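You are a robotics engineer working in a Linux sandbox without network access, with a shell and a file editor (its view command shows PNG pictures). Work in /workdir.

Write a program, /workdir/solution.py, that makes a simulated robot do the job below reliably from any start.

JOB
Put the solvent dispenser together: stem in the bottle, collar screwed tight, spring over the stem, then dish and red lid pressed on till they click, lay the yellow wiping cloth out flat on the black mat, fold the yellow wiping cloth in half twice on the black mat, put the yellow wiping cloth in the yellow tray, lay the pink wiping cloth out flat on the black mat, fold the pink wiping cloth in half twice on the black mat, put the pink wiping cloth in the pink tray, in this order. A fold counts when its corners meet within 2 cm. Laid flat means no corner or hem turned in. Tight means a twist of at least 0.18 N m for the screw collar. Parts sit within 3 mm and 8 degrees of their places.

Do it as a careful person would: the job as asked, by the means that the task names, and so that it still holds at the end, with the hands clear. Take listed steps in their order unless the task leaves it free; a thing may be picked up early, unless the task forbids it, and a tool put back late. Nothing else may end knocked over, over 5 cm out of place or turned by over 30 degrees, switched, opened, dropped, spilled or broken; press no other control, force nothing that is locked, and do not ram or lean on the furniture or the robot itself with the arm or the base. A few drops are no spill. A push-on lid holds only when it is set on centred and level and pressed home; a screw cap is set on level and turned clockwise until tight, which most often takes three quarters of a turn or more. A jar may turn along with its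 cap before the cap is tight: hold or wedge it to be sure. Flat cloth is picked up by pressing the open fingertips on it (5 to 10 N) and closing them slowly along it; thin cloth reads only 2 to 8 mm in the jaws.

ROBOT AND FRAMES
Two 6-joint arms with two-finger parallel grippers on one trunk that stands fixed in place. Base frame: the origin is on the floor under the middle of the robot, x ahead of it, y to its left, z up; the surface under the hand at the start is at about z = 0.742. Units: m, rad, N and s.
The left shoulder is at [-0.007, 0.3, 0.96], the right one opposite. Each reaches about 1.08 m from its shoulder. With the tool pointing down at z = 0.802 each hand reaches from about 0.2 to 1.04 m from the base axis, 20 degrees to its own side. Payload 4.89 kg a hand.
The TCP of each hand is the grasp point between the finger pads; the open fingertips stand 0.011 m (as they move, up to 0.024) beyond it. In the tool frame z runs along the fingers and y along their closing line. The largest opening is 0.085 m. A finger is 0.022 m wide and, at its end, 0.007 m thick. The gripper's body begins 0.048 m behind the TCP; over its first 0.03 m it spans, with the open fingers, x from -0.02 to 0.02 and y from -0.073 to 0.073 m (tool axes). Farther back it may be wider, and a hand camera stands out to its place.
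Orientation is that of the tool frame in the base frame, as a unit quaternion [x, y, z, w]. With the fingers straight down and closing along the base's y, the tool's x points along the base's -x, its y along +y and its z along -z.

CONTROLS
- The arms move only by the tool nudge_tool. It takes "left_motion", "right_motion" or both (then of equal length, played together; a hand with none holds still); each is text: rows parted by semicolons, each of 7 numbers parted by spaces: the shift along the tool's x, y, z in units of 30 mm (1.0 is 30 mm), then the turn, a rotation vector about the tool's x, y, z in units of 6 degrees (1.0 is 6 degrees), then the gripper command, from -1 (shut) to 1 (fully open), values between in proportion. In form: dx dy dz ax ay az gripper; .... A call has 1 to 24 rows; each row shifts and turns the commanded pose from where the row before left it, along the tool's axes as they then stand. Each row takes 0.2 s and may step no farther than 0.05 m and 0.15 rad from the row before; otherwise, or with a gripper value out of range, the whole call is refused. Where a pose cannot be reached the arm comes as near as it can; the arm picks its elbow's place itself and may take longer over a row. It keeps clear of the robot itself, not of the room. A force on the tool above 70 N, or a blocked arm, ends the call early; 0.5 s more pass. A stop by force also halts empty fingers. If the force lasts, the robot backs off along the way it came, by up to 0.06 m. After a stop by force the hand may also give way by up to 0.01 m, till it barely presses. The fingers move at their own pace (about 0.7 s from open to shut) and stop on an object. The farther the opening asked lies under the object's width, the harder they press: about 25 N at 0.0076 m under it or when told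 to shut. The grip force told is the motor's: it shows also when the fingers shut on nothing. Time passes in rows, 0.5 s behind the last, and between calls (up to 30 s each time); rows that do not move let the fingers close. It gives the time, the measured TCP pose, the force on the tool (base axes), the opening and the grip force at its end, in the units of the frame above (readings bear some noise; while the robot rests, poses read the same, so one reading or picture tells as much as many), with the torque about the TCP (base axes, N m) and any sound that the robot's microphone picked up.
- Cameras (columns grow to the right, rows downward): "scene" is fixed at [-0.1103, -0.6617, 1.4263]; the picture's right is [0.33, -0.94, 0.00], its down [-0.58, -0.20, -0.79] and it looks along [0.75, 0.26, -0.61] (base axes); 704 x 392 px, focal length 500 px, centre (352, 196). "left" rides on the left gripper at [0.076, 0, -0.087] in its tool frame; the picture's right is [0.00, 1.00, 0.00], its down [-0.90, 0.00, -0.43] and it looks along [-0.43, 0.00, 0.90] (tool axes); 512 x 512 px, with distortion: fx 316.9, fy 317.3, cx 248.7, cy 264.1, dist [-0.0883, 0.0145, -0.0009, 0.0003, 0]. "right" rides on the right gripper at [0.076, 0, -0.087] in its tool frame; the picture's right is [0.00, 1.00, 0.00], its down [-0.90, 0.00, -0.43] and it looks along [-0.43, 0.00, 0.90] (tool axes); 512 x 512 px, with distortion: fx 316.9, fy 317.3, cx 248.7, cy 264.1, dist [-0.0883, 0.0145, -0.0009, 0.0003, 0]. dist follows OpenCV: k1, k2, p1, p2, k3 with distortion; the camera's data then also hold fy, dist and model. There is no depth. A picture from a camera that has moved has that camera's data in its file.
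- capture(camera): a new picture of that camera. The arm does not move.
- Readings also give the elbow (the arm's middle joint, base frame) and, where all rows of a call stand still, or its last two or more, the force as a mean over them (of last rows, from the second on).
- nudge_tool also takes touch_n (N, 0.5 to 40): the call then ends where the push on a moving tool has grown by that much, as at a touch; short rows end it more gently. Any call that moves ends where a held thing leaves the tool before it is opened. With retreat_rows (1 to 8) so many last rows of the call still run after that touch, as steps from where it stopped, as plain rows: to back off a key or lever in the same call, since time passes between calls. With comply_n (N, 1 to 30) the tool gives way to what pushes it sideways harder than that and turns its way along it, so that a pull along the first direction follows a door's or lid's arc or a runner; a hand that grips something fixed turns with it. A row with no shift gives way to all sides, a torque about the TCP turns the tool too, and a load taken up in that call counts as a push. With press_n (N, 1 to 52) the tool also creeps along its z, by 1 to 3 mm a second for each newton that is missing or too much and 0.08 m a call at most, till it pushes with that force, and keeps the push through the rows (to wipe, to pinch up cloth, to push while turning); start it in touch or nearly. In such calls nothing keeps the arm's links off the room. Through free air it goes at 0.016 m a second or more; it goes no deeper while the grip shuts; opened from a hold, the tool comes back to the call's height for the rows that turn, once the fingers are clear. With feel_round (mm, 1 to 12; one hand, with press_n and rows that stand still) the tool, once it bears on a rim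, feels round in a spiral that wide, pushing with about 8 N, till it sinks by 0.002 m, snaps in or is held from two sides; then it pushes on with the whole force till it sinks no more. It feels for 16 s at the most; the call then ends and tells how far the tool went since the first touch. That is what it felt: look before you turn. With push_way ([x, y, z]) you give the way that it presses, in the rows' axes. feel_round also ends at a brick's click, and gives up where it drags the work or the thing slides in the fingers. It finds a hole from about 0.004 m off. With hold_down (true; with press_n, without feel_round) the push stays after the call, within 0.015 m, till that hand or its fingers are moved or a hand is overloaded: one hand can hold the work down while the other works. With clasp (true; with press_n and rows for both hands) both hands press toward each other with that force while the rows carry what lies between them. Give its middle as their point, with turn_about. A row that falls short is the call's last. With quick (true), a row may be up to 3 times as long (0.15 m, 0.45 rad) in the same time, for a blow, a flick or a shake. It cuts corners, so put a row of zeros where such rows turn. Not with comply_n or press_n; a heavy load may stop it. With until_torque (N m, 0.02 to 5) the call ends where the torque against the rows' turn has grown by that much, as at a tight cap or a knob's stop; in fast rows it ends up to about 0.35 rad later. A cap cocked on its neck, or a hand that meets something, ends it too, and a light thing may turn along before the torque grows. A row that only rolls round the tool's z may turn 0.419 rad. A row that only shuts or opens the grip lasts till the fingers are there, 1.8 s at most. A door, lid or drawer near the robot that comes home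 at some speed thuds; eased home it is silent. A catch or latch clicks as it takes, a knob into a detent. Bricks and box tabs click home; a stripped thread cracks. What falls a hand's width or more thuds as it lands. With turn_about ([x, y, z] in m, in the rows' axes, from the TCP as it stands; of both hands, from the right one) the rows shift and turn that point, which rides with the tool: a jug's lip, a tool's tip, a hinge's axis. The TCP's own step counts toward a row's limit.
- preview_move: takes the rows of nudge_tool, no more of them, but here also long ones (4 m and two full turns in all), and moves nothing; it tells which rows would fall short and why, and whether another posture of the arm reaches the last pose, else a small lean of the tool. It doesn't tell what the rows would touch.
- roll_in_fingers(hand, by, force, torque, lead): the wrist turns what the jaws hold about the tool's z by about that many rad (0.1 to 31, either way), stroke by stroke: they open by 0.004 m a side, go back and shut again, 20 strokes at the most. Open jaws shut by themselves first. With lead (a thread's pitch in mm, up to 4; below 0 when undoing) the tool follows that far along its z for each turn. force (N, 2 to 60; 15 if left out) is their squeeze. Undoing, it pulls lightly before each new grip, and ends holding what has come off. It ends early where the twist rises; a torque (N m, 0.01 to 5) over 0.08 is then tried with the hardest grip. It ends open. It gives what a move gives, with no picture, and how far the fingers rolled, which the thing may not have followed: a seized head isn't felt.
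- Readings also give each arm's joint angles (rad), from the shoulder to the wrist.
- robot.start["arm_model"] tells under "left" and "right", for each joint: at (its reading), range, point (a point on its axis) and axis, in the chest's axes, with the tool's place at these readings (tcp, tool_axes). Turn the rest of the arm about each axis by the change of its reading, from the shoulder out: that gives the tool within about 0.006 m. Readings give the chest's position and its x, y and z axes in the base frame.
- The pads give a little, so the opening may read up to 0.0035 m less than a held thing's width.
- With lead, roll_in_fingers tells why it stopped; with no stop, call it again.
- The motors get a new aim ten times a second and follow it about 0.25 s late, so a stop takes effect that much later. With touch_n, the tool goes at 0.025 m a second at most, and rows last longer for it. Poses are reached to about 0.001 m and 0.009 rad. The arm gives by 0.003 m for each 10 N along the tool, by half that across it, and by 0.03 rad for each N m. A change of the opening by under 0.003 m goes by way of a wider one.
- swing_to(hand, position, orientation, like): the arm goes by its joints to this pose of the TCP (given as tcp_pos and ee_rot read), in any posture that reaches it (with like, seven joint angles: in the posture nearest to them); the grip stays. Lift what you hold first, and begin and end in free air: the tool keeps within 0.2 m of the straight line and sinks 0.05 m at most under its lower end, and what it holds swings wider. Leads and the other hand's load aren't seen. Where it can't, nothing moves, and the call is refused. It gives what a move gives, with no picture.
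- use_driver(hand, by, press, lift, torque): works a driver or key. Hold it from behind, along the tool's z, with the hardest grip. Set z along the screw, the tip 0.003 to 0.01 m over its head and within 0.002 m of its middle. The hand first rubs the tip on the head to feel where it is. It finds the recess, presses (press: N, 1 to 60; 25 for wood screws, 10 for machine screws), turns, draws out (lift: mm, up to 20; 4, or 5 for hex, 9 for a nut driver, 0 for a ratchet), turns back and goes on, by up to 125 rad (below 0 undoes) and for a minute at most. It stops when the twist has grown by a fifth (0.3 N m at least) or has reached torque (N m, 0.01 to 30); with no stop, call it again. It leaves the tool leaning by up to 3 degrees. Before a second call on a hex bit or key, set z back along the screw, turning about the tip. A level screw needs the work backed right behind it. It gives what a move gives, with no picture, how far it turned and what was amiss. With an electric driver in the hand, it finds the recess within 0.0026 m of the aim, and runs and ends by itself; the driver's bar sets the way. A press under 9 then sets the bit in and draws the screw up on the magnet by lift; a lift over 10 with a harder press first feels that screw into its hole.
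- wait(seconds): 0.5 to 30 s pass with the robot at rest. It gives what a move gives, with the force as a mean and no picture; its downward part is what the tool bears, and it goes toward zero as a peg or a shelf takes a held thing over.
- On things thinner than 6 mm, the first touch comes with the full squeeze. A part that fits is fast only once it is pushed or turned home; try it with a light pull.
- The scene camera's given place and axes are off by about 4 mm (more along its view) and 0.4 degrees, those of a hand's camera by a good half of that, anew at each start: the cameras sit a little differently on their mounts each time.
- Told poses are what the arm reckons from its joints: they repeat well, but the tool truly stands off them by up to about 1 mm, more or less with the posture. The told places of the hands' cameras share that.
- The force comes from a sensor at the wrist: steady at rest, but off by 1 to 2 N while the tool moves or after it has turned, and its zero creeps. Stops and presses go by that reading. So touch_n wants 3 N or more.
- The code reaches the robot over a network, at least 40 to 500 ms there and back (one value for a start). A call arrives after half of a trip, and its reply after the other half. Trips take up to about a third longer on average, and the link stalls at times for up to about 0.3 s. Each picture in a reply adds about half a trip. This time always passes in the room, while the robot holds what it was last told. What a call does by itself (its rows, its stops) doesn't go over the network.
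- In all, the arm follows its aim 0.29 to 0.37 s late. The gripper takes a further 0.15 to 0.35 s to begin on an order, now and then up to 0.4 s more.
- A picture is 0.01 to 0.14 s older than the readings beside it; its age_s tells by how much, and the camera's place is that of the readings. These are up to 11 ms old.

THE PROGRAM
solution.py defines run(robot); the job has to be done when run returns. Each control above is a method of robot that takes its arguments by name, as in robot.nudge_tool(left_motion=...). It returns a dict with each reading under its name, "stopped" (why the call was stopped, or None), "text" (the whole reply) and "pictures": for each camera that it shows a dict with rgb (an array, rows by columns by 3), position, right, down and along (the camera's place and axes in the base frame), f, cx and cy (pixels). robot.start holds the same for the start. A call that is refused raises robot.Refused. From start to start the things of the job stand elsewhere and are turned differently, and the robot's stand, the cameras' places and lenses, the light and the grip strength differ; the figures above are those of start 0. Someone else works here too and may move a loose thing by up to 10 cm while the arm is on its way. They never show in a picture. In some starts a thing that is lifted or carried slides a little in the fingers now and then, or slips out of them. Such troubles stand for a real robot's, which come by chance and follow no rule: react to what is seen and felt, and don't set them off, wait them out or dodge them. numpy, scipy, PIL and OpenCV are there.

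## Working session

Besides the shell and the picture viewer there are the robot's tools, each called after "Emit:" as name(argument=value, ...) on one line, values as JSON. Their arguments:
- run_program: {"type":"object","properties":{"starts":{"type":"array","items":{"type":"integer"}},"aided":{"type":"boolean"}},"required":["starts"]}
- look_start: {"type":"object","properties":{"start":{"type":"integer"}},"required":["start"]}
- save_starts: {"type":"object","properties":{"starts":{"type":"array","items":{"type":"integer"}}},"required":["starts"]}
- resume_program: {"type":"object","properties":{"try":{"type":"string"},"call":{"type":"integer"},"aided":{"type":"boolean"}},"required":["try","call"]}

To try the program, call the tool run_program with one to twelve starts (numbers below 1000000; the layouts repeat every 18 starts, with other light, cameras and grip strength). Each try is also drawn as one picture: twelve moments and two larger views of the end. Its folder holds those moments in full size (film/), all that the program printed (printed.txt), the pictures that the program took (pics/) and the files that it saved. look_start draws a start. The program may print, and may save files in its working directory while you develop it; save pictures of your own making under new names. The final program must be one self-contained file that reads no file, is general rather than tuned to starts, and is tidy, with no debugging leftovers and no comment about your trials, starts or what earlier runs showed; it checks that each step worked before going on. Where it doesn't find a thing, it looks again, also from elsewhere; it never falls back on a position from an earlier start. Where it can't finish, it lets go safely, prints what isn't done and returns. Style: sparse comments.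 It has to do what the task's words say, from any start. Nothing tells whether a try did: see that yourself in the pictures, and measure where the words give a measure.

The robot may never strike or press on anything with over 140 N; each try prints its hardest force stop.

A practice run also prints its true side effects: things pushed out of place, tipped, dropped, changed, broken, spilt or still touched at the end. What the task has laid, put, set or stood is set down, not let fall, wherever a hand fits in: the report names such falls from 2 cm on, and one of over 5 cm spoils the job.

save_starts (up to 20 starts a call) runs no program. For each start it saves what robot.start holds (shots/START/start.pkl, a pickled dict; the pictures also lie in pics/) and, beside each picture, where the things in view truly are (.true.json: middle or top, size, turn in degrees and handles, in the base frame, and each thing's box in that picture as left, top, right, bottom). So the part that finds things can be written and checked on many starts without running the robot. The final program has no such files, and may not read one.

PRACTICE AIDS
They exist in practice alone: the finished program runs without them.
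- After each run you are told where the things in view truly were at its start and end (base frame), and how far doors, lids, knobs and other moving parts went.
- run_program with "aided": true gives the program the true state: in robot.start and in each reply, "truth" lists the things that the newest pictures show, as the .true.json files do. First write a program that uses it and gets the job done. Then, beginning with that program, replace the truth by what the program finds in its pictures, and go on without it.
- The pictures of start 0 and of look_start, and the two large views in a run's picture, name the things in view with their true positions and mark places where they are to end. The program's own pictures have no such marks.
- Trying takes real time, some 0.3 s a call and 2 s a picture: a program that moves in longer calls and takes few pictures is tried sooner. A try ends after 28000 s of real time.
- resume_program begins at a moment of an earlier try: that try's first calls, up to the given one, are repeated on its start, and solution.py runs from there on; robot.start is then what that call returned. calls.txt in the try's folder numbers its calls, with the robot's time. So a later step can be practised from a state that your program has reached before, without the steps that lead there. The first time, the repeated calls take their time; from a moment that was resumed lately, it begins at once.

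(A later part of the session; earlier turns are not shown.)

```bash
cd /workdir; cat src/base.py src/rig.py src/csee.py
```

```text
import math

import cv2
import numpy as np
from scipy import ndimage
from scipy.optimize import least_squares
from scipy.spatial.transform import Rotation

TABLE_Z = 0.740
MAT_Z = 0.742
MAT_SIDE = 0.35
TABLE_TINT = np.array([0.86, 1.0, 0.865])
UP = np.array([0.0, 0.0, 1.0])
GAP_MAX = 0.085
GIVE = 0.0003
HANDS = ("left", "right")
FINGER_OUTLINE = ((0, 450), (140, 450), (95, 345), (95, 295), (145, 295), (265, 385), (265, 515), (0, 515))


class Trouble(Exception):
    """A step did not work."""


def vec(*v):
    return np.array(v, float)


def unit(v):
    v = np.asarray(v, float)
    return v / (np.linalg.norm(v) + 1e-12)


def norm(v):
    return float(np.linalg.norm(v))


def at(p, z):
    return vec(p[0], p[1], z)


def heading(a):
    return vec(math.cos(a), math.sin(a), 0.0)


def bearing(v):
    return math.atan2(v[1], v[0])


def wrap(a):
    return (a + math.pi) % (2 * math.pi) - math.pi


def turn(rv):
    return Rotation.from_rotvec(rv).as_matrix()


def rotvec(R):
    return Rotation.from_matrix(R).as_rotvec()


def down(yaw=0.0, pitch=0.0, roll=0.0):
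    """Tool orientation: fingers down, the camera looking along yaw; pitch lifts the fingers that way."""
    return turn(UP * yaw) @ turn(vec(0, -pitch, 0)) @ turn(vec(roll, 0, 0)) @ np.diag([-1.0, 1.0, -1.0])


def angles(R):
    """The yaw, pitch and roll from which down() makes R."""
    M = R @ np.diag([-1.0, 1.0, -1.0])
    return vec(math.atan2(M[1, 0], M[0, 0]), math.asin(np.clip(M[2, 0], -1, 1)), math.atan2(M[2, 1], M[2, 2]))


def tip_length(opening):
    """How far the fingertips stand beyond the TCP."""
    return float(np.interp(opening, (0, 0.02, 0.04, 0.06, 0.085), (0.0237, 0.0237, 0.022, 0.0185, 0.0105)))


def lean(R, toward, angle):
    """R, tipped so that the fingers point by angle toward a level direction."""
    return turn(np.cross(-UP, unit(at(toward, 0))) * angle) @ R


def hand_points(opening):
    """Points on the fingers, the gripper's body and the camera, in the tool frame."""
    tip = tip_length(opening)
    out = []
    for back in np.arange(0, 0.075, 0.008):
        outer = np.interp(back, (0.015, 0.06), (opening / 2 + 0.008, 0.05 + 0.27 * opening))
        out += [(x, side * y, tip - back) for x in (-0.013, 0, 0.013) for side in (-1, 1) for y in (opening / 2, outer)]
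    out += [(x, y, -0.048) for x in (-0.02, 0.02) for y in np.linspace(-0.065, 0.065, 9)]
    for a in np.arange(12) * math.pi / 6:
        out += [(0.042 * math.cos(a), 0.042 * math.sin(a), -0.075)]
        out += [(0.076 + r * math.cos(a), r * math.sin(a), -0.075) for r in (0.012, 0.028)]
    return np.array(out)


class Kinematics:
    """Forward and inverse kinematics of one arm."""

    def __init__(self, model, chest):
        keep = [i for i, a in enumerate(model["axis"]) if norm(a) > 0.5]
        self.keep = keep
        self.home = np.array(model["at"])[keep]
        self.range = np.array(model["range"])[keep]
        self.point = np.array(model["point"])[keep] + chest
        self.axis = np.array([unit(model["axis"][i]) for i in keep])
        self.tcp = np.array(model["tcp"]) + chest
        self.tool = Rotation.from_matrix(np.array(model["tool_axes"]).T).as_matrix()
        self.spin = -np.sign(self.axis[-1] @ self.tool[:, 2])

    def forward(self, q):
        R, t = np.eye(3), np.zeros(3)
        points, axes = [], []
        for p, a, d in zip(self.point, self.axis, q - self.home):
            points.append(R @ p + t)
            axes.append(R @ a)
            J = cv2.Rodrigues(a * d)[0]
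            t = t + R @ (p - J @ p)
            R = R @ J
        return R @ self.tcp + t, R @ self.tool, np.array(points), np.array(axes)

    def inverse(self, p, R, q):
        """The joint angles for a pose, followed from q; None if they are out of reach or range."""
        q = np.array(q, float)
        for _ in range(60):
            pc, Rc, points, axes = self.forward(q)
            e = np.r_[p - pc, 0.3 * cv2.Rodrigues(R @ Rc.T)[0].ravel()]
            if norm(e) < 3e-4:
                inside = (q > self.range[:, 0] + 0.04) & (q < self.range[:, 1] - 0.04)
                return q if inside.all() else None
            J = np.vstack([np.cross(axes, pc - points).T, 0.3 * axes.T])
            dq = np.linalg.solve(J.T @ J + 1e-4 * np.eye(6), J.T @ e)
            q += dq * min(1.0, 0.35 / np.abs(dq).max())
            q[2] = max(q[2], 0.02)
        return None


def white_balance(rgb):
    """Colour gains from a picture taken straight down: roughly by the gripper's grey body, then by the table."""
    body = rgb[492:510, 190:320].mean((0, 1)) + 0.5
    gains = body[1] / body
    smooth = cv2.blur(rgb, (5, 5)) * gains + 0.5
    tint = smooth / smooth[..., 1:2]
    table = (np.abs(tint - TABLE_TINT).max(-1) < 0.1) & (smooth[..., 1] > 110)
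    return gains * TABLE_TINT / np.median(tint[table], 0) if table.mean() > 0.02 else gains


class View:
    """One picture with its camera."""

    def __init__(self, data, gains=1.0):
        self.rgb = np.clip(data["rgb"] * gains, 0, 255).astype(np.uint8)
        self.K = np.array([[data["f"], 0, data["cx"]], [0, data.get("fy", data["f"]), data["cy"]], [0, 0, 1.0]])
        self.dist = np.array(data.get("dist", np.zeros(5)), float)
        self.pos = np.array(data["position"], float)
        self.R = Rotation.from_matrix(np.array([data["right"], data["down"], data["along"]]).T).as_matrix()
        self.shades = Shades(self.rgb)
        self.free = np.ones(self.rgb.shape[:2], np.float32)
        for side in (1, -1):
            cv2.fillPoly(self.free, [np.array([(252 + side * u, v) for u, v in FINGER_OUTLINE])], 0)

    def project(self, P):
        P = np.asarray(P, float)
        c = (P - self.pos) @ self.R
        z = np.maximum(c[..., 2], 1e-3)
        x, y = np.clip(c[..., 0] / z, -2, 2), np.clip(c[..., 1] / z, -2, 2)
        k1, k2, p1, p2, k3 = self.dist
        r2 = x * x + y * y
        s = 1 + r2 * (k1 + r2 * (k2 + r2 * k3))
        u = x * s + 2 * p1 * x * y + p2 * (r2 + 2 * x * x)
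        v = y * s + p1 * (r2 + 2 * y * y) + 2 * p2 * x * y
        return np.stack([self.K[0, 0] * u + self.K[0, 2], self.K[1, 1] * v + self.K[1, 2]], -1)

    def rays(self, uv):
        uv = np.asarray(uv, float)
        n = cv2.undistortPointsIter(uv.reshape(-1, 1, 2), self.K, self.dist, None, None, (3, 15, 1e-8)).reshape(-1, 2)
        return (np.c_[n, np.ones(len(n))] @ self.R.T).reshape(uv.shape[:-1] + (3,))

    def on_level(self, uv, z):
        r = self.rays(uv)
        return self.pos + r * ((z - self.pos[2]) / np.minimum(r[..., 2:], -1e-6))

    def sample(self, image, P, how=cv2.INTER_LINEAR):
        uv = self.project(P).astype(np.float32)
        return cv2.remap(image, uv[..., 0], uv[..., 1], how)


class Rig:
    """Moves the arms along paths given in the base frame and takes the pictures."""

    def __init__(self, robot):
        self.robot = robot
        self.now = robot.start
        chest = np.array(robot.start["chest position"])
        self.kin = {h: Kinematics(robot.start["arm_model"][h], chest) for h in HANDS}
        self.opening = {h: self.gap(h) for h in HANDS}
        self.bias = {h: np.zeros(3) for h in HANDS}
        self.gains = {h: white_balance(robot.start["pictures"][h]["rgb"]) for h in HANDS}
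        self.pushing = {h: 0 for h in HANDS}
        self.snaps = self.bumps = 0
        self.short = False
        self.wall = math.inf
        self.seed = {h: self.joints(h) for h in HANDS}
        for h in HANDS:
            middle = self.kin[h].inverse(vec(0.62, 0.25 if h == "left" else -0.35, 0.95), down(), self.seed[h])
            self.seed[h] = self.seed[h] if middle is None else middle

    def pose(self, hand):
        return np.array(self.now[hand + "_tcp_pos"]), Rotation.from_quat(self.now[hand + "_ee_rot"]).as_matrix()

    def gap(self, hand):
        return self.now[hand + "_finger_gap"]

    def force(self, hand):
        return np.array(self.now[hand + "_ft_force"])

    def joints(self, hand):
        return np.array(self.now[hand + "_joint angles"])[self.kin[hand].keep]

    def twist(self, hand):
        return self.now[hand + "_torque"][2]

    def call(self, name, **args):
        try:
            self.now = getattr(self.robot, name)(**args)
        except self.robot.Refused as why:
            raise Trouble("a move was refused: %s" % why)
        self.snaps += "snap" in self.now["text"]
        self.short = "out of reach" in self.now["text"]
        self.bumps += "passed its limit" in (self.now["stopped"] or "")
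        if self.bumps > 2:
            self.bumps = 0
            raise Trouble("the arm keeps running into something")
        return self.now

    def look(self, hand):
        shot = self.robot.capture(camera=hand)
        self.shot = shot  #D
        view = View(shot["pictures"][hand], self.gains[hand])
        view.pos -= self.pose(hand)[1] @ self.bias[hand]
        return view

    def reaches(self, hand, p, R, opening=GAP_MAX):
        foremost = max((hand_points(opening) @ R[0]).max(), 0.058 - 0.12 * R[0, 2], 0.058 - 0.36 * R[0, 2])
        if p[0] + foremost > self.wall - 0.004:
            return False
        kin = self.kin[hand]
        yaw, pitch, roll = angles(R)
        q = kin.inverse(p, R, self.seed[hand] + vec(0, 0, 0, 0, 0, kin.spin * yaw))
        return q is not None and q[2] > 0.25

    def leaning(self, hand, p, R, opening=GAP_MAX):
        """The pose, leant outward as far as the arm needs to reach it and to stay off the wall."""
        for angle in np.radians(np.arange(0, 60, 3)):
            leant = lean(R, p - self.kin[hand].point[0], angle)
            if self.reaches(hand, p, leant, opening):
                return p, leant
        raise Trouble("a place is out of reach")

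    def rows(self, hand, poses):
        p, R = self.pose(hand)
        out = []
        for p1, R1, opening in poses:
            grip = np.clip(2 * opening / GAP_MAX - 1, -1, 1)
            row = np.r_[R.T @ (p1 - p) / 0.03, rotvec(R.T @ R1) / math.radians(6), grip]
            out.append(" ".join("%.4f" % v for v in row))
            p, R = p1, R1
        return out

    def play(self, paths, step=0.045, swing=0.135, spin=0.4, **options):
        """paths: for each hand, equally many waypoints (position, orientation[, opening]), played together."""
        poses = {h: [] for h in paths}
        last = {h: (self.pose(h)[0], angles(self.pose(h)[1])) for h in paths}
        for marks in zip(*paths.values()):
            goals = {h: (m[0], angles(m[1])) for h, m in zip(paths, marks)}
            count = 1
            for h, (p, e) in goals.items():
                d = np.abs(e - last[h][1])
                way = norm(p - last[h][0])
                most = spin if way + d[1] + d[2] + abs(e[1]) + abs(e[2]) < 1e-6 else swing
                count = max(count, math.ceil(way / step), math.ceil(math.hypot(d[0] + d[2], d[1]) / most))
            for h, m in zip(paths, marks):
                (p0, e0), (p1, e1) = last[h], goals[h]
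                if len(m) > 2:
                    self.opening[h] = m[2]
                poses[h] += [(p0 + t * (p1 - p0), down(*(e0 + t * (e1 - e0))), self.opening[h])
                             for t in np.arange(1, count + 1) / count]
            last = goals
        total = len(next(iter(poses.values())))
        size = math.ceil(total / math.ceil(total / 24))
        rows = {h: self.rows(h, poses[h]) for h in paths}
        for i in range(0, total, size):
            self.call("nudge_tool", **{h + "_motion": ";".join(rows[h][i:i + size]) for h in paths}, **options)
            if self.now["stopped"] or self.short:
                break
        return self.now["stopped"]

    def move(self, hand, *marks, **options):
        return self.play({hand: marks}, **options)

    def grip(self, hand, opening):
        self.opening[hand] = opening
        self.call("nudge_tool", **{hand + "_motion": "0 0 0 0 0 0 %.4f" % np.clip(2 * opening / GAP_MAX - 1, -1, 1)})
        return self.gap(hand)

    def press(self, hand, force, rows=3, **options):
        p, R = self.pose(hand)
        self.pushing[hand] = force
        return self.move(hand, *[(p, R)] * rows, press_n=force, push_way=[float(v) for v in R.T @ -UP], **options)

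    def roll(self, hand, angle, force):
        """Turns the tool clockwise round its own axis while it presses."""
        count = math.ceil(angle / 0.25)
        row = "0 0 0 0 0 %.4f -1" % (angle / count / math.radians(6))
        self.call("nudge_tool", **{hand + "_motion": ";".join([row] * count)}, press_n=force)

    def ease(self, hand):
        """Takes the push of the last press off."""
        p, R = self.pose(hand)
        if self.pushing[hand]:
            self.move(hand, (p + UP * GIVE * self.pushing[hand], R))
        self.pushing[hand] = 0


CLOTH_SIDE = 0.278
TRAY_SIDE = 0.19
TRAY_Z = 0.744
RIM_Z = 0.77


class Outline:
    """The outline of a cloth that lies on the table, counter-clockwise in steps of a millimetre."""

    def __init__(self, plan, contour):
        self.plan = plan
        self.mask = cv2.drawContours(np.zeros(plan.seen.shape, np.uint8), [contour], 0, 1, -1)
        self.area = cv2.contourArea(contour) * plan.cell ** 2
        self.whole = not (cv2.dilate(self.mask, np.ones((5, 5))) & ~plan.seen).any()
        pts = plan.world(ndimage.gaussian_filter1d(contour[:, 0].astype(float), 1.5, axis=0, mode="wrap"))
        s = np.r_[0, np.cumsum(np.linalg.norm(np.diff(pts, axis=0), axis=1))]
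        pts = np.stack([np.interp(np.arange(0, s[-1], 0.001), s, pts[:, k]) for k in range(3)], -1)
        self.points = pts if np.cross(pts, np.roll(pts, -1, 0))[:, 2].sum() > 0 else pts[::-1]
        self.middle = plan.P[self.mask > 0].mean(0)
        self.depth = cv2.distanceTransform(self.mask, cv2.DIST_L2, 5) * plan.cell

    def bend(self, arm):
        a, b = self.points - np.roll(self.points, arm, 0), np.roll(self.points, -arm, 0) - self.points
        return np.arctan2(np.cross(a, b)[:, 2], (a * b).sum(1))

    def inset(self, p):
        """How far inside the outline a point lies."""
        j, i = np.clip(np.round(self.plan.pixel(p)).astype(int), 0, len(self.depth) - 1)
        return float(self.depth[i, j])

    def box(self):
        """The four corners of the smallest rectangle round the outline: near left, near right, far right, far left."""
        pts = np.array([at(p, MAT_Z) for p in cv2.boxPoints(cv2.minAreaRect(self.points[:, :2].astype(np.float32)))])
        return pts[np.argsort([(bearing(p - pts.mean(0)) - math.pi / 2) % (2 * math.pi) for p in pts])]

    def quad(self):
        """The outline's four outermost points, in the same order."""
        nl, nr, _, fl = self.box()
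        left, ahead = unit(nl - nr), unit(fl - nl)
        return self.points[[np.argmax(self.points @ (i * left + j * ahead)) for i, j in ((1, -1), (-1, -1), (-1, 1), (1, 1))]]

    def misfit(self, width, depth):
        """How far the outline is from a rectangle of that size."""
        quad, box = self.quad(), self.box()
        size = vec(width, depth, width, depth)
        short = size - np.linalg.norm(quad - np.roll(quad, -1, 0), axis=1)
        long = np.linalg.norm(box - np.roll(box, -1, 0), axis=1) - size
        dent = max(cv2.pointPolygonTest(quad[:, :2].astype(np.float32), (p[0], p[1]), True) for p in self.points[::3])
        log("misfit short", np.round(short * 1000), "long", np.round(long[:2] * 1000), "dent", round(dent * 1000), "area", self.area / width / depth, self.whole)  #D
        return max(short.max(), long.max() - 0.002, dent, (width * depth - self.area) / width)

    def corners(self):
        """(index, point, way into the cloth, angle) for each corner of the outline."""
        wide = self.bend(35)
        both = wide + self.bend(10)
        out = []
        for i in np.flatnonzero((both == ndimage.maximum_filter1d(both, 31, mode="wrap")) & (wide > 0.7)):
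            p = self.points[i]
            a, b = (unit(self.points[(i + k) % len(self.points)] - p) for k in (-45, 45))
            out.append((i, p, unit(a + b), math.acos(np.clip(a @ b, -1, 1))))
        return out

    def hems(self):
        """(misfit, left corner, right corner) for the stretches on the near side that may be a whole hem."""
        out = []
        for i, p, _, a in self.corners():
            for j, q, _, b in self.corners():
                if 0.2 < norm(p - q) < 0.31 and 1.05 < bearing(p - q) < 2.65:
                    between = np.roll(self.points, -i, 0)[:(j - i) % len(self.points)]
                    bow = np.abs(np.cross(between - p, unit(q - p))[:, 2]).max()
                    skew = abs(a - math.pi / 2) + abs(b - math.pi / 2)
                    out.append((abs(norm(p - q) - CLOTH_SIDE) / 0.02 + bow / 0.02 + skew / 0.4, p, q))
        return sorted(out, key=lambda hem: hem[0])


class Tray:
    """Where a tray stands."""

    def __init__(self, box):
        self.middle = at(box.mean(0), TRAY_Z)
        self.skew = wrap(4 * bearing(box[1] - box[0])) / 4

    def beyond(self, P):
        """How far points lie outside the rim."""
        return np.abs((P - self.middle) @ turn(UP * self.skew))[..., :2].max(-1) - TRAY_SIDE / 2

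    def rim(self):
        """The rim as a row of upright cylinders."""
        return [(self.middle + (heading(a) + heading(a + math.pi / 2) * k) * TRAY_SIDE / 2, 0.005, RIM_Z)
                for a in self.skew + np.arange(4) * math.pi / 2 for k in np.linspace(-1, 1, 12)]


def patches(view, colour, plan, allowed=True):
    mask = ((plan.of(getattr(view.shades, colour)) > 0.5) & plan.seen & allowed).astype(np.uint8)
    mask = cv2.morphologyEx(mask, cv2.MORPH_OPEN, np.ones((3, 3)))
    contours = cv2.findContours(mask, cv2.RETR_EXTERNAL, cv2.CHAIN_APPROX_NONE)[0]
    return sorted((c for c in contours if cv2.contourArea(c) * plan.cell ** 2 > 0.003), key=cv2.contourArea, reverse=True)


def find_cloth(view, colour, near, tray):
    plan = Plan(view, near, 0.3, MAT_Z + 0.003, 0.001)
    rim = view.pos + (plan.P - view.pos) * (view.pos[2] - RIM_Z) / (view.pos[2] - plan.z)
    found = patches(view, colour, plan, np.minimum(tray.beyond(plan.P), tray.beyond(rim)) > 0.008)
    return Outline(plan, found[0]) if found else None


def find_tray(view, colour, near):
    plan = Plan(view, near, 0.34, RIM_Z, 0.0015)
    for c in patches(view, colour, plan):
        rect = cv2.minAreaRect(c)
        if all(-0.01 < side * plan.cell - TRAY_SIDE < 0.025 for side in rect[1]) and cv2.contourArea(c) > 0.93 * np.prod(rect[1]):
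            return Tray(plan.world(cv2.boxPoints(rect)))
    return None


def hanging_mask(view, colour, anchor):
    """The pixels of a cloth that hangs at anchor, and about where its lowest point is."""
    mask = cv2.morphologyEx((getattr(view.shades, colour) > 0.35).astype(np.uint8), cv2.MORPH_OPEN, np.ones((2, 2)))
    count, labels, stats, _ = cv2.connectedComponentsWithStats(mask)
    facing = unit(at(anchor - view.pos, 0))
    for label in 1 + np.argsort(-stats[1:, 4])[:4]:
        if stats[label, 4] > 300:
            rays = view.rays(np.argwhere(labels == label)[:, ::-1])
            P = view.pos + rays * (((anchor - view.pos) @ facing) / np.maximum(rays @ facing, 1e-3))[:, None]
            if P[:, 2].max() > view.pos[2] + 0.01 and norm((np.median(P, 0) - anchor)[:2]) < 0.12:
                return labels == label, P[P[:, 2] < P[:, 2].min() + 0.003].mean(0)
    return None, None


class Hull:
    """The room that a hanging cloth can fill, from its outlines at several turns round an upright axis."""

    def __init__(self, axis, sights, low):
        g = np.arange(-0.12, 0.12, 0.003)
        self.heights = low + np.arange(-0.03, 0.11, 0.003)
        self.grid = np.stack(np.meshgrid(g, g, [0.0]), -1).reshape(-1, 3)
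        self.outside = 0
        for view, mask, yaw in sights:
            away = 1 + cv2.distanceTransform((~mask).astype(np.uint8), cv2.DIST_L2, 3)
            P = at(axis, 0) + self.grid @ turn(UP * yaw).T + self.heights[:, None, None] * UP
            pixels = view.sample(away, P)
            metres = np.where(pixels < 0.9, 1, (pixels - 1) * np.linalg.norm(P - view.pos, axis=-1) / view.K[0, 0])
            self.outside = np.maximum(self.outside, metres)
        filled = self.outside.min(1) < 0.004
        self.low = self.heights[np.argmax(filled)] + 0.002 if filled.any() else None

    def ends(self, z):
        """The two ends of the level cut at z, from the axis and at yaw 0."""
        outside = self.outside[np.argmin(np.abs(self.heights - z))]
        pts = self.grid[outside < outside.min() + 0.003]
        middle = pts.mean(0)
        way = np.linalg.svd(pts - middle, full_matrices=False)[2][0]
        along = (pts - middle) @ way
        return pts[along < along.min() + 0.004].mean(0), pts[along > along.max() - 0.004].mean(0)
```

```bash
cd /workdir; cat src/disp.py
```

```text
HOVER_Z = 0.915
SHAFT_Z = 0.863
STEM_GRIP = -0.046
STEM_PITCH = math.radians(60)


def clearance(points, cylinders):
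    """The least distance from the points to upright cylinders (centre, radius, top)."""
    c = np.array([(p[0], p[1], r, top) for p, r, top in cylinders])
    side = np.linalg.norm(points[:, None, :2] - c[:, :2], axis=-1) - c[:, 2]
    above = points[:, None, 2] - c[:, 3]
    return float(np.where((side > 0) & (above > 0), np.hypot(side, above), np.maximum(side, above)).min())


class Dispenser:
    """Puts the dispenser together with the right hand."""

    def __init__(self, rig, mat):
        self.rig, self.mat = rig, mat
        self.neck = self.post = None
        self.top = NECK_Z
        self.loose = ["stem", "collar", "spring", "dish", "lid"]
        self.fitted = []
        self.places = {}
        self.tip_way = self.width = 0.0
        self.soft = []

    def go(self, *marks, **options):
        return self.rig.move("right", *marks, **options)

    def travel(self, p, R, opening=None):
        """Rises clear of the bottle and goes to a pose above the table."""
        now, held = self.rig.pose("right")
        clear = max(HOVER_Z, self.top + 0.05)
        marks = [self.rig.leaning("right", at(now, clear), held, self.rig.gap("right"))] if now[2] < clear - 0.01 else []
        return self.go(*marks, self.rig.leaning("right", p, R) + (() if opening is None else (opening,)))

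    def floor(self, p):
        return MAT_Z if np.abs(p - self.mat)[:2].max() < MAT_SIDE / 2 + 0.01 else TABLE_Z

    def towers(self, margin=0.0):
        out = []
        if self.neck is not None:
            out += [(self.neck, 0.028 + margin, 0.815), (self.neck, (0.015 if self.top == NECK_Z else 0.022) + margin, self.top)]
        if self.post is not None:
            out.append((self.post, 0.015 + margin, POST_Z))
        return out

    def obstacles(self, but):
        out = self.towers() + [(p, 0.004, 0.775) for p in self.soft]
        for name, p in self.places.items():
            if name == "stem" and but != name:
                out += [(p + heading(self.tip_way) * s, 0.008, 0.765) for s in np.linspace(-0.055, 0.055, 8)]
            elif name != but:
                out.append((p, PARTS[name][0], TABLE_Z + PARTS[name][1]))
        return out

    def spot(self, view, name, near, half):
        """Notes where the picture shows the part, if it does."""
        if name == "stem":
            p, way, score = find_stem(view, near, half, self.towers(0.003))
            if score > 0.42:
                self.places[name], self.tip_way = p, way
            return score > 0.42
        p, score = find_part(view, name, near, half, self.towers(0.003))
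        if score > 0.52:
            self.places[name] = p
        return score > 0.52

    def survey(self, wanted):
        """Looks over the table from one place after another till the wanted things are found."""
        middle = self.mat + vec(0.2, 0.05, 0)
        for dx, dy, z, yaw in ((0.19, 0.0, 1.06, 0), (0.25, 0.16, 1.02, 0), (0.29, -0.08, 1.0, 0), (0.0, 0.05, 1.06, 0),
                               (0.3, 0.05, 1.0, 1.5), (0.3, 0.1, 1.0, -1.5), (0.05, -0.12, 1.0, 0), (0.05, 0.25, 1.0, 0)):
            self.travel(at(self.mat + vec(dx, dy, 0), z), down(yaw), GAP_MAX)
            view = self.rig.look("right")
            if self.rig.wall == math.inf:
                self.rig.wall = find_wall(view, self.mat) or math.inf
                log("wall", self.rig.wall - self.mat[0])  #D
            if self.neck is None:
                p, score = find_bottle(view, middle, 0.25)
                self.neck = at(p, NECK_Z) if score > 0.55 else None
            if self.post is None:
                p, score = find_post(view, middle, 0.25)
                self.post = p if score > 0.8 else None
            for name in self.loose:
                if name not in self.places:
                    self.spot(view, name, middle, 0.33)
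            if self.neck is not None and self.post is not None and self.rig.wall < math.inf and all(name in self.places for name in wanted):
                return
        if self.neck is None or any(name not in self.places for name in wanted):
            raise Trouble("not all parts of the dispenser were found")

    def calibrate(self):
        """Sees the neck from three sides, which also tells how the camera sits on its mount."""
        for _ in range(3):
            seen, effects = [], []
            for yaw, beyond in ((-1.5, 0.0), (0.0, 0.0), (1.5, 0.0), (1.5, 0.075)):
                self.travel(at(self.neck + heading(yaw) * beyond, 0.925), down(yaw), GAP_MAX)
                view = self.rig.look("right")
                p, score = find_bottle(view, self.neck, 0.12)
                p, fit = edge_fit(view, at(p, NECK_Z), [(-view.shades.light, 0.011, NECK_Z, 0, 0.3)], 0.005)
                if score > 0.4 and fit > 0.7:
                    ray = p - view.pos
                    seen.append(p[:2])
                    effects.append(np.c_[np.eye(2), np.c_[np.eye(2), -ray[:2] / ray[2]] @ self.rig.pose("right")[1]])
                    self.neck = p
            if len(seen) == 4:
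                x = np.linalg.lstsq(np.vstack(effects), np.concatenate(seen), rcond=None)[0]
                log("calib", x, np.vstack(effects) @ x - np.concatenate(seen))  #D
                if np.abs(np.vstack(effects) @ x - np.concatenate(seen)).max() < 0.001 and norm(x[2:]) < 0.012:
                    self.neck = at(x, NECK_Z)
                    self.rig.bias["right"] += x[2:]
                    return
            self.neck = None
            self.survey(())
        raise Trouble("the bottle's neck was not found")

    def grasps(self, name):
        """Ways to take a part: (cost, TCP, orientation, opening, width)."""
        p = self.places[name]
        floor = self.floor(p)
        if name != "stem":
            width = 2 * PARTS[name][0]
            for yaw in np.radians(np.arange(-165, 166, 15)):
                for pitch in np.radians((0, 6, -6, 12, -12, 18, -18)):
                    R = down(yaw, pitch)
                    tip = at(p, floor + (0.005 if name == "dish" else 0.003) + 0.011 * abs(math.sin(pitch)))
                    tip += at(R[:, 2], 0) * 0.007
                    yield 0.1 * abs(yaw) + 3 * abs(pitch), tip - R[:, 2] * tip_length(width), R, width + 0.016, width
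            return
        axis = heading(self.tip_way) * math.cos(STEM_SLOPE) - UP * math.sin(STEM_SLOPE)
        middle = at(p, floor + 0.011)
        R = down(wrap(self.tip_way + math.pi), STEM_PITCH + STEM_SLOPE - math.pi / 2)
        yield 0.0, middle + axis * STEM_GRIP - R[:, 2] * (tip_length(0.012) - 0.007), R, 0.036, 0.012
        for yaw in (wrap(self.tip_way), wrap(self.tip_way + math.pi)):
            for pitch in np.radians((0, 10, -10, 20, -20)):
                for roll in np.radians((0, 8, -8, 16, -16)):
                    R = down(yaw, pitch, roll)
                    for along, width in ((-0.044, 0.012), (-0.012, 0.021)):
                        cost = 0.6 + 0.1 * abs(yaw) + abs(pitch) + 2 * abs(roll) + 0.2 * (width > 0.02)
                        yield cost, middle + axis * along - R[:, 2] * (tip_length(width) - 0.006), R, width + 0.02, width

    def choose(self, name):
        obstacles = self.obstacles(name)
        ranked = []
        for cost, p, R, opening, width in self.grasps(name):
            room = clearance(p + hand_points(opening) @ R.T, obstacles)
            if abs(angles(R)[0]) < 2.95:
                ranked.append((cost + 150 * max(0.0, 0.01 - room) + 400 * max(0.0, 0.002 - room), p, R, opening, width))
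        for grasp in sorted(ranked, key=lambda g: g[0]):
            if all(self.rig.reaches("right", grasp[1] + UP * dz, grasp[2], grasp[3]) for dz in (0, 0.03)):
                return grasp[1:]
        raise Trouble("the %s lies out of reach" % name)

    def examine(self, name):
        """Looks at the part from above its noted place; true if it still lies there."""
        before = self.places.pop(name)
        view = self.rig.look("right")
        if not self.spot(view, name, before, 0.03) and not self.spot(view, name, before, 0.13):
            return False
        if name != "stem":
            self.places[name], fit = refine_part(view, name, self.places[name], self.floor(self.places[name]))
            if fit < 0.35:
                del self.places[name]
                return False
        plan = Plan(view, self.places[name], 0.1, 0.76, 0.008)
        cloth = (plan.of(view.shades.pink) > 0.7) & plan.seen & ~plan.behind(self.towers(0.004))
        self.soft = list(plan.P[cloth])
        return norm((self.places[name] - before)[:2]) < 0.025

    def pick(self, name):
        """Takes the part; returns the pose in which it was gripped."""
        rig = self.rig
        for _ in range(8):
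            if name not in self.places:
                self.survey([name])
            p, R, opening, width = self.choose(name)
            self.travel(at(self.places[name], HOVER_Z - 0.02), down(angles(R)[0]), GAP_MAX)
            if not self.examine(name):
                continue
            p, R, opening, width = self.choose(name)
            self.go(rig.leaning("right", at(p, HOVER_Z - 0.02), R, opening) + (opening,), (p + UP * 0.03, R))
            if not self.go((p, R), step=0.01, touch_n=8) and abs(rig.grip("right", 0) - width + 0.001) < 0.003:
                tell(rig, "picked " + name)  #D
                self.width = rig.gap("right")
                return rig.pose("right")
            tell(rig, "missed " + name)  #D
            rig.grip("right", opening)
            self.go((p + UP * 0.03, R))
        raise Trouble("the %s could not be picked up" % name)

    def lift(self, p, R):
        return self.go((p + UP * 0.03, R), self.rig.leaning("right", at(p, max(HOVER_Z, self.top + 0.05)), R, 0.05))

    def holds(self):
        return abs(self.rig.gap("right") - self.width) < 0.003

    def relay_stem(self, p, R):
        """Lays the stem on a free part of the mat, its tip toward the robot's side."""
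        centre = self.places.pop("stem")
        others = self.obstacles("stem")
        spots = [self.mat + vec(dx, dy, 0) for dx in (-0.08, -0.02) for dy in (0, -0.07, 0.07)]
        spot = max(spots, key=lambda s: min(0.1, clearance(s[None], others)))
        yaw = angles(R)[0]
        spins = [wrap(way - self.tip_way) for way in np.radians(np.arange(100, 261, 10))]
        spin = min(spins, key=lambda a: abs(yaw + a) + 0.3 * abs(a))
        Z = turn(UP * spin)
        goal = at(spot + Z @ (p - centre), p[2] + MAT_Z - self.floor(centre))
        if self.lift(p, R) or self.go((at(goal, HOVER_Z), Z @ R), (goal + UP * 0.012, Z @ R)):
            return self.lost("stem")
        self.go((goal - UP * 0.001, Z @ R), step=0.005, touch_n=4)
        self.rig.grip("right", 0.04)
        self.places["stem"], self.tip_way = spot, wrap(self.tip_way + spin)

    def aim(self, R):
        """Measures where the bottle stands now, by what is on top of it."""
        for attempt in range(5):
            z = max(0.935, self.top + 0.07) + 0.04 * (attempt % 2)
            if self.travel(at(self.neck + vec(0.035, 0, 0), z), R):
                continue
            view = self.rig.look("right")
            keep(self.rig, "aim")  #D
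            p, fit = edge_fit(view, self.neck, top_edges(view, self.fitted), 0.008)
            log("aim", self.fitted[-1:], p, fit)  #D
            if fit > 0.45 and norm(p - self.neck) < 0.007:
                self.neck = p
                return view
            self.neck = p if fit > 0.45 else at(find_white(view, self.neck, 0.13)[0], NECK_Z)
        raise Trouble("the bottle was not found again")

    def done(self, name, top):
        self.fitted.append(name)
        self.loose.remove(name)
        self.places.pop(name, None)
        self.top = top

    def lost(self, name):
        log("LOST", name)  #D
        self.places.pop(name, None)
        self.rig.grip("right", GAP_MAX)

    def put_stem(self):
        rig = self.rig
        for _ in range(7):
            p, R = self.pick("stem")
            if abs(angles(R)[1] + math.pi / 2 - STEM_PITCH - STEM_SLOPE) > 0.015:
                self.relay_stem(p, R)
                continue
            rig.look("right")  #D
            keep(rig, "gripstem")  #D
            inhand(rig, "stem")  #D
            if not self.lift(p, R) and self.insert_stem():
                return self.done("stem", SHAFT_Z)
            self.lost("stem")
        raise Trouble("the stem could not be put in the bottle")

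    def insert_stem(self):
        rig = self.rig
        upright = down(0.0, STEM_PITCH)
        for _ in range(3):
            self.aim(down(0.0))
            seat = self.neck + UP * (-0.026 - STEM_GRIP) - upright[:, 2] * (tip_length(0.012) - 0.007)
            self.go((seat + UP * 0.115, down(0.0, 0.4)), (seat + UP * 0.105, upright))
            if not self.holds():
                return False
            rig.look("right")  #D
            keep(rig, "overstem")  #D
            inhand(rig, "stem")  #D
            touched = self.go((seat - UP * 0.003, upright), step=0.008, touch_n=5)
            tell(rig, "stem in")  #D
            log("seat", seat)  #D
            if touched and rig.pose("right")[0][2] < seat[2] + 0.025:
                rig.grip("right", 0.045)
                self.go((seat + UP * 0.02 - upright[:, 2] * 0.03, upright), (seat + UP * 0.08 - upright[:, 2] * 0.04, upright))
                return True
            self.go((seat + UP * 0.11, upright))
        raise Trouble("the stem does not go into the bottle")

    def bring(self, name, meets, rests):
        """Takes a round part and lowers it over the bottle, from where its foot meets it to where it rests."""
        rig = self.rig
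        for _ in range(4):
            p, R = self.pick(name)
            centre = self.places.pop(name)
            rig.look("right")  #D
            keep(rig, "grip" + name)  #D
            inhand(rig, name)  #D
            offset = turn(UP * -angles(R)[0]) @ (p - at(centre, self.floor(centre))) * vec(1, 0, 1)
            if self.lift(p, R):
                self.lost(name)
                continue
            R = down(0.0, angles(R)[1])
            for _ in range(3):
                if self.holds():
                    self.aim(R)
                    inhand(rig, name)  #D
                if not self.holds():
                    break
                if self.lower(R, offset, meets, rests):
                    return
            else:
                raise Trouble("the %s does not go on" % name)
            self.lost(name)
        raise Trouble("the %s slips out of the fingers" % name)

    def lower(self, R, offset, meets, rests):
        rig = self.rig
        snaps = rig.snaps

        def height():
            return rig.pose("right")[0][2] - offset[2] - rests

        self.go((at(self.neck, 0.895) + offset, R), (at(self.neck, meets + 0.005) + offset, R), step=0.025)
        for force, options in ((8, {}), (8, {}), (10, {"feel_round": 3})):
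            if not self.holds():
                return False
            touched = self.go((at(self.neck, rests - 0.011) + offset, R), step=0.004, touch_n=5)
            tell(rig, "sink %.4f" % height())  #D
            if not touched and rig.snaps == snaps:
                break
            if height() > 0.002:
                rig.press("right", force, **options)
                tell(rig, "feel %.4f" % height())  #D
                rig.ease("right")
            if height() < 0.002 or rig.snaps > snaps:
                return self.holds()
        self.go((at(rig.pose("right")[0], 0.9 + offset[2]), R))
        return False

    def tighten(self):
        """Turns the collar while pressing the bottle on the table, so that it does not turn along."""
        rig = self.rig
        force, stroke = 8, 1.35
        for _ in range(7):
            rig.grip("right", 0.054)
            axis = at(self.neck, 0.85)
            yaw, idle = angles(rig.pose("right")[1])[0], rig.twist("right")
            start = 2.7 if yaw < 1 else -1.0
            self.go((axis + UP * 0.006, down(yaw)), (axis + UP * 0.006, down(start)))
            self.go((axis, down(start)))
            idle = np.polyfit((yaw, start), (idle, rig.twist("right")), 1)
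            if abs(rig.grip("right", 0) - 2 * PARTS["collar"][0]) > 0.004:
                break
            rig.press("right", force)
            tell(rig, "press")  #D
            yaw, twist = start, 0.0
            while yaw - stroke > -2.75 and twist < 0.24:
                rig.roll("right", stroke, force)
                p, R = rig.pose("right")
                yaw = angles(R)[0]
                tell(rig, "turn %.2f" % (rig.twist("right") - np.polyval(idle, yaw)))  #D
                # Lower than this, the fingertips would rub on the bottle's shoulder.
                if p[2] < 0.841:
                    break
                twist = rig.twist("right") - np.polyval(idle, yaw)
                if twist > 0.1:
                    force, stroke = min(max(force + 4, 16), 28), 0.6
            self.neck = at(rig.pose("right")[0], NECK_Z)
            rig.ease("right")
            if twist >= 0.24:
                return
        raise Trouble("the collar could not be screwed tight")

    def push_home(self, name, rests, snaps):
        """Presses on the top with the shut fingertips till it has clicked or stands at its height."""
        rig = self.rig
        z = rests + tip_length(0)
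        for _ in range(2):
            self.aim(down())
            if rig.snaps > snaps:
                return
            self.go((at(self.neck, z + 0.03), down(), 0), (at(self.neck, z + 0.015), down()), step=0.01)
            if self.go((at(self.neck, z - 0.003), down()), step=0.005, touch_n=4):
                tell(rig, "touch")  #D
                for force in (15, 28, 40):
                    if rig.snaps == snaps:
                        rig.press("right", force, rows=5)
                        tell(rig, "push %.4f" % (rig.pose("right")[0][2] - z))  #D
            rig.ease("right")
            self.go((at(self.neck, z + 0.04), down()))
            rig.grip("right", GAP_MAX)
        if rig.snaps == snaps:
            raise Trouble("the %s did not click" % name)

    def assemble(self):
        rig = self.rig
        self.survey(self.loose)
        self.calibrate()
        self.put_stem()
        self.bring("collar", 0.847, 0.8255)
        self.tighten()
        rig.grip("right", 0.06)
        self.done("collar", SHAFT_Z)
        things(rig, "bottle", "collar")  #D
        self.bring("spring", 0.863, 0.838)
        rig.grip("right", 0.04)
        self.done("spring", SHAFT_Z)
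        for name, meets, rests, top in (("dish", 0.863, 0.8575, 0.8763), ("lid", 0.876, 0.866, 0.88)):
            snaps = rig.snaps
            self.bring(name, meets, rests)
            rig.grip("right", 2 * PARTS[name][0] + 0.018)
            self.done(name, top)
            self.push_home(name, top, snaps)
            things(rig, "bottle", name)  #D


def find_the_mat(rig):
    for x, y, z in ((0.52, -0.41, 1.17), (0.6, -0.3, 1.2), (0.6, -0.5, 1.2)):
        rig.play({"left": [(vec(0.36, 0.25, 1.05), down())], "right": [(vec(x, y, z), down(0, -0.2), GAP_MAX)]})
        mat = find_mat(rig.look("right"))
        if mat is not None:
            return mat
    raise Trouble("the black mat was not found")
```

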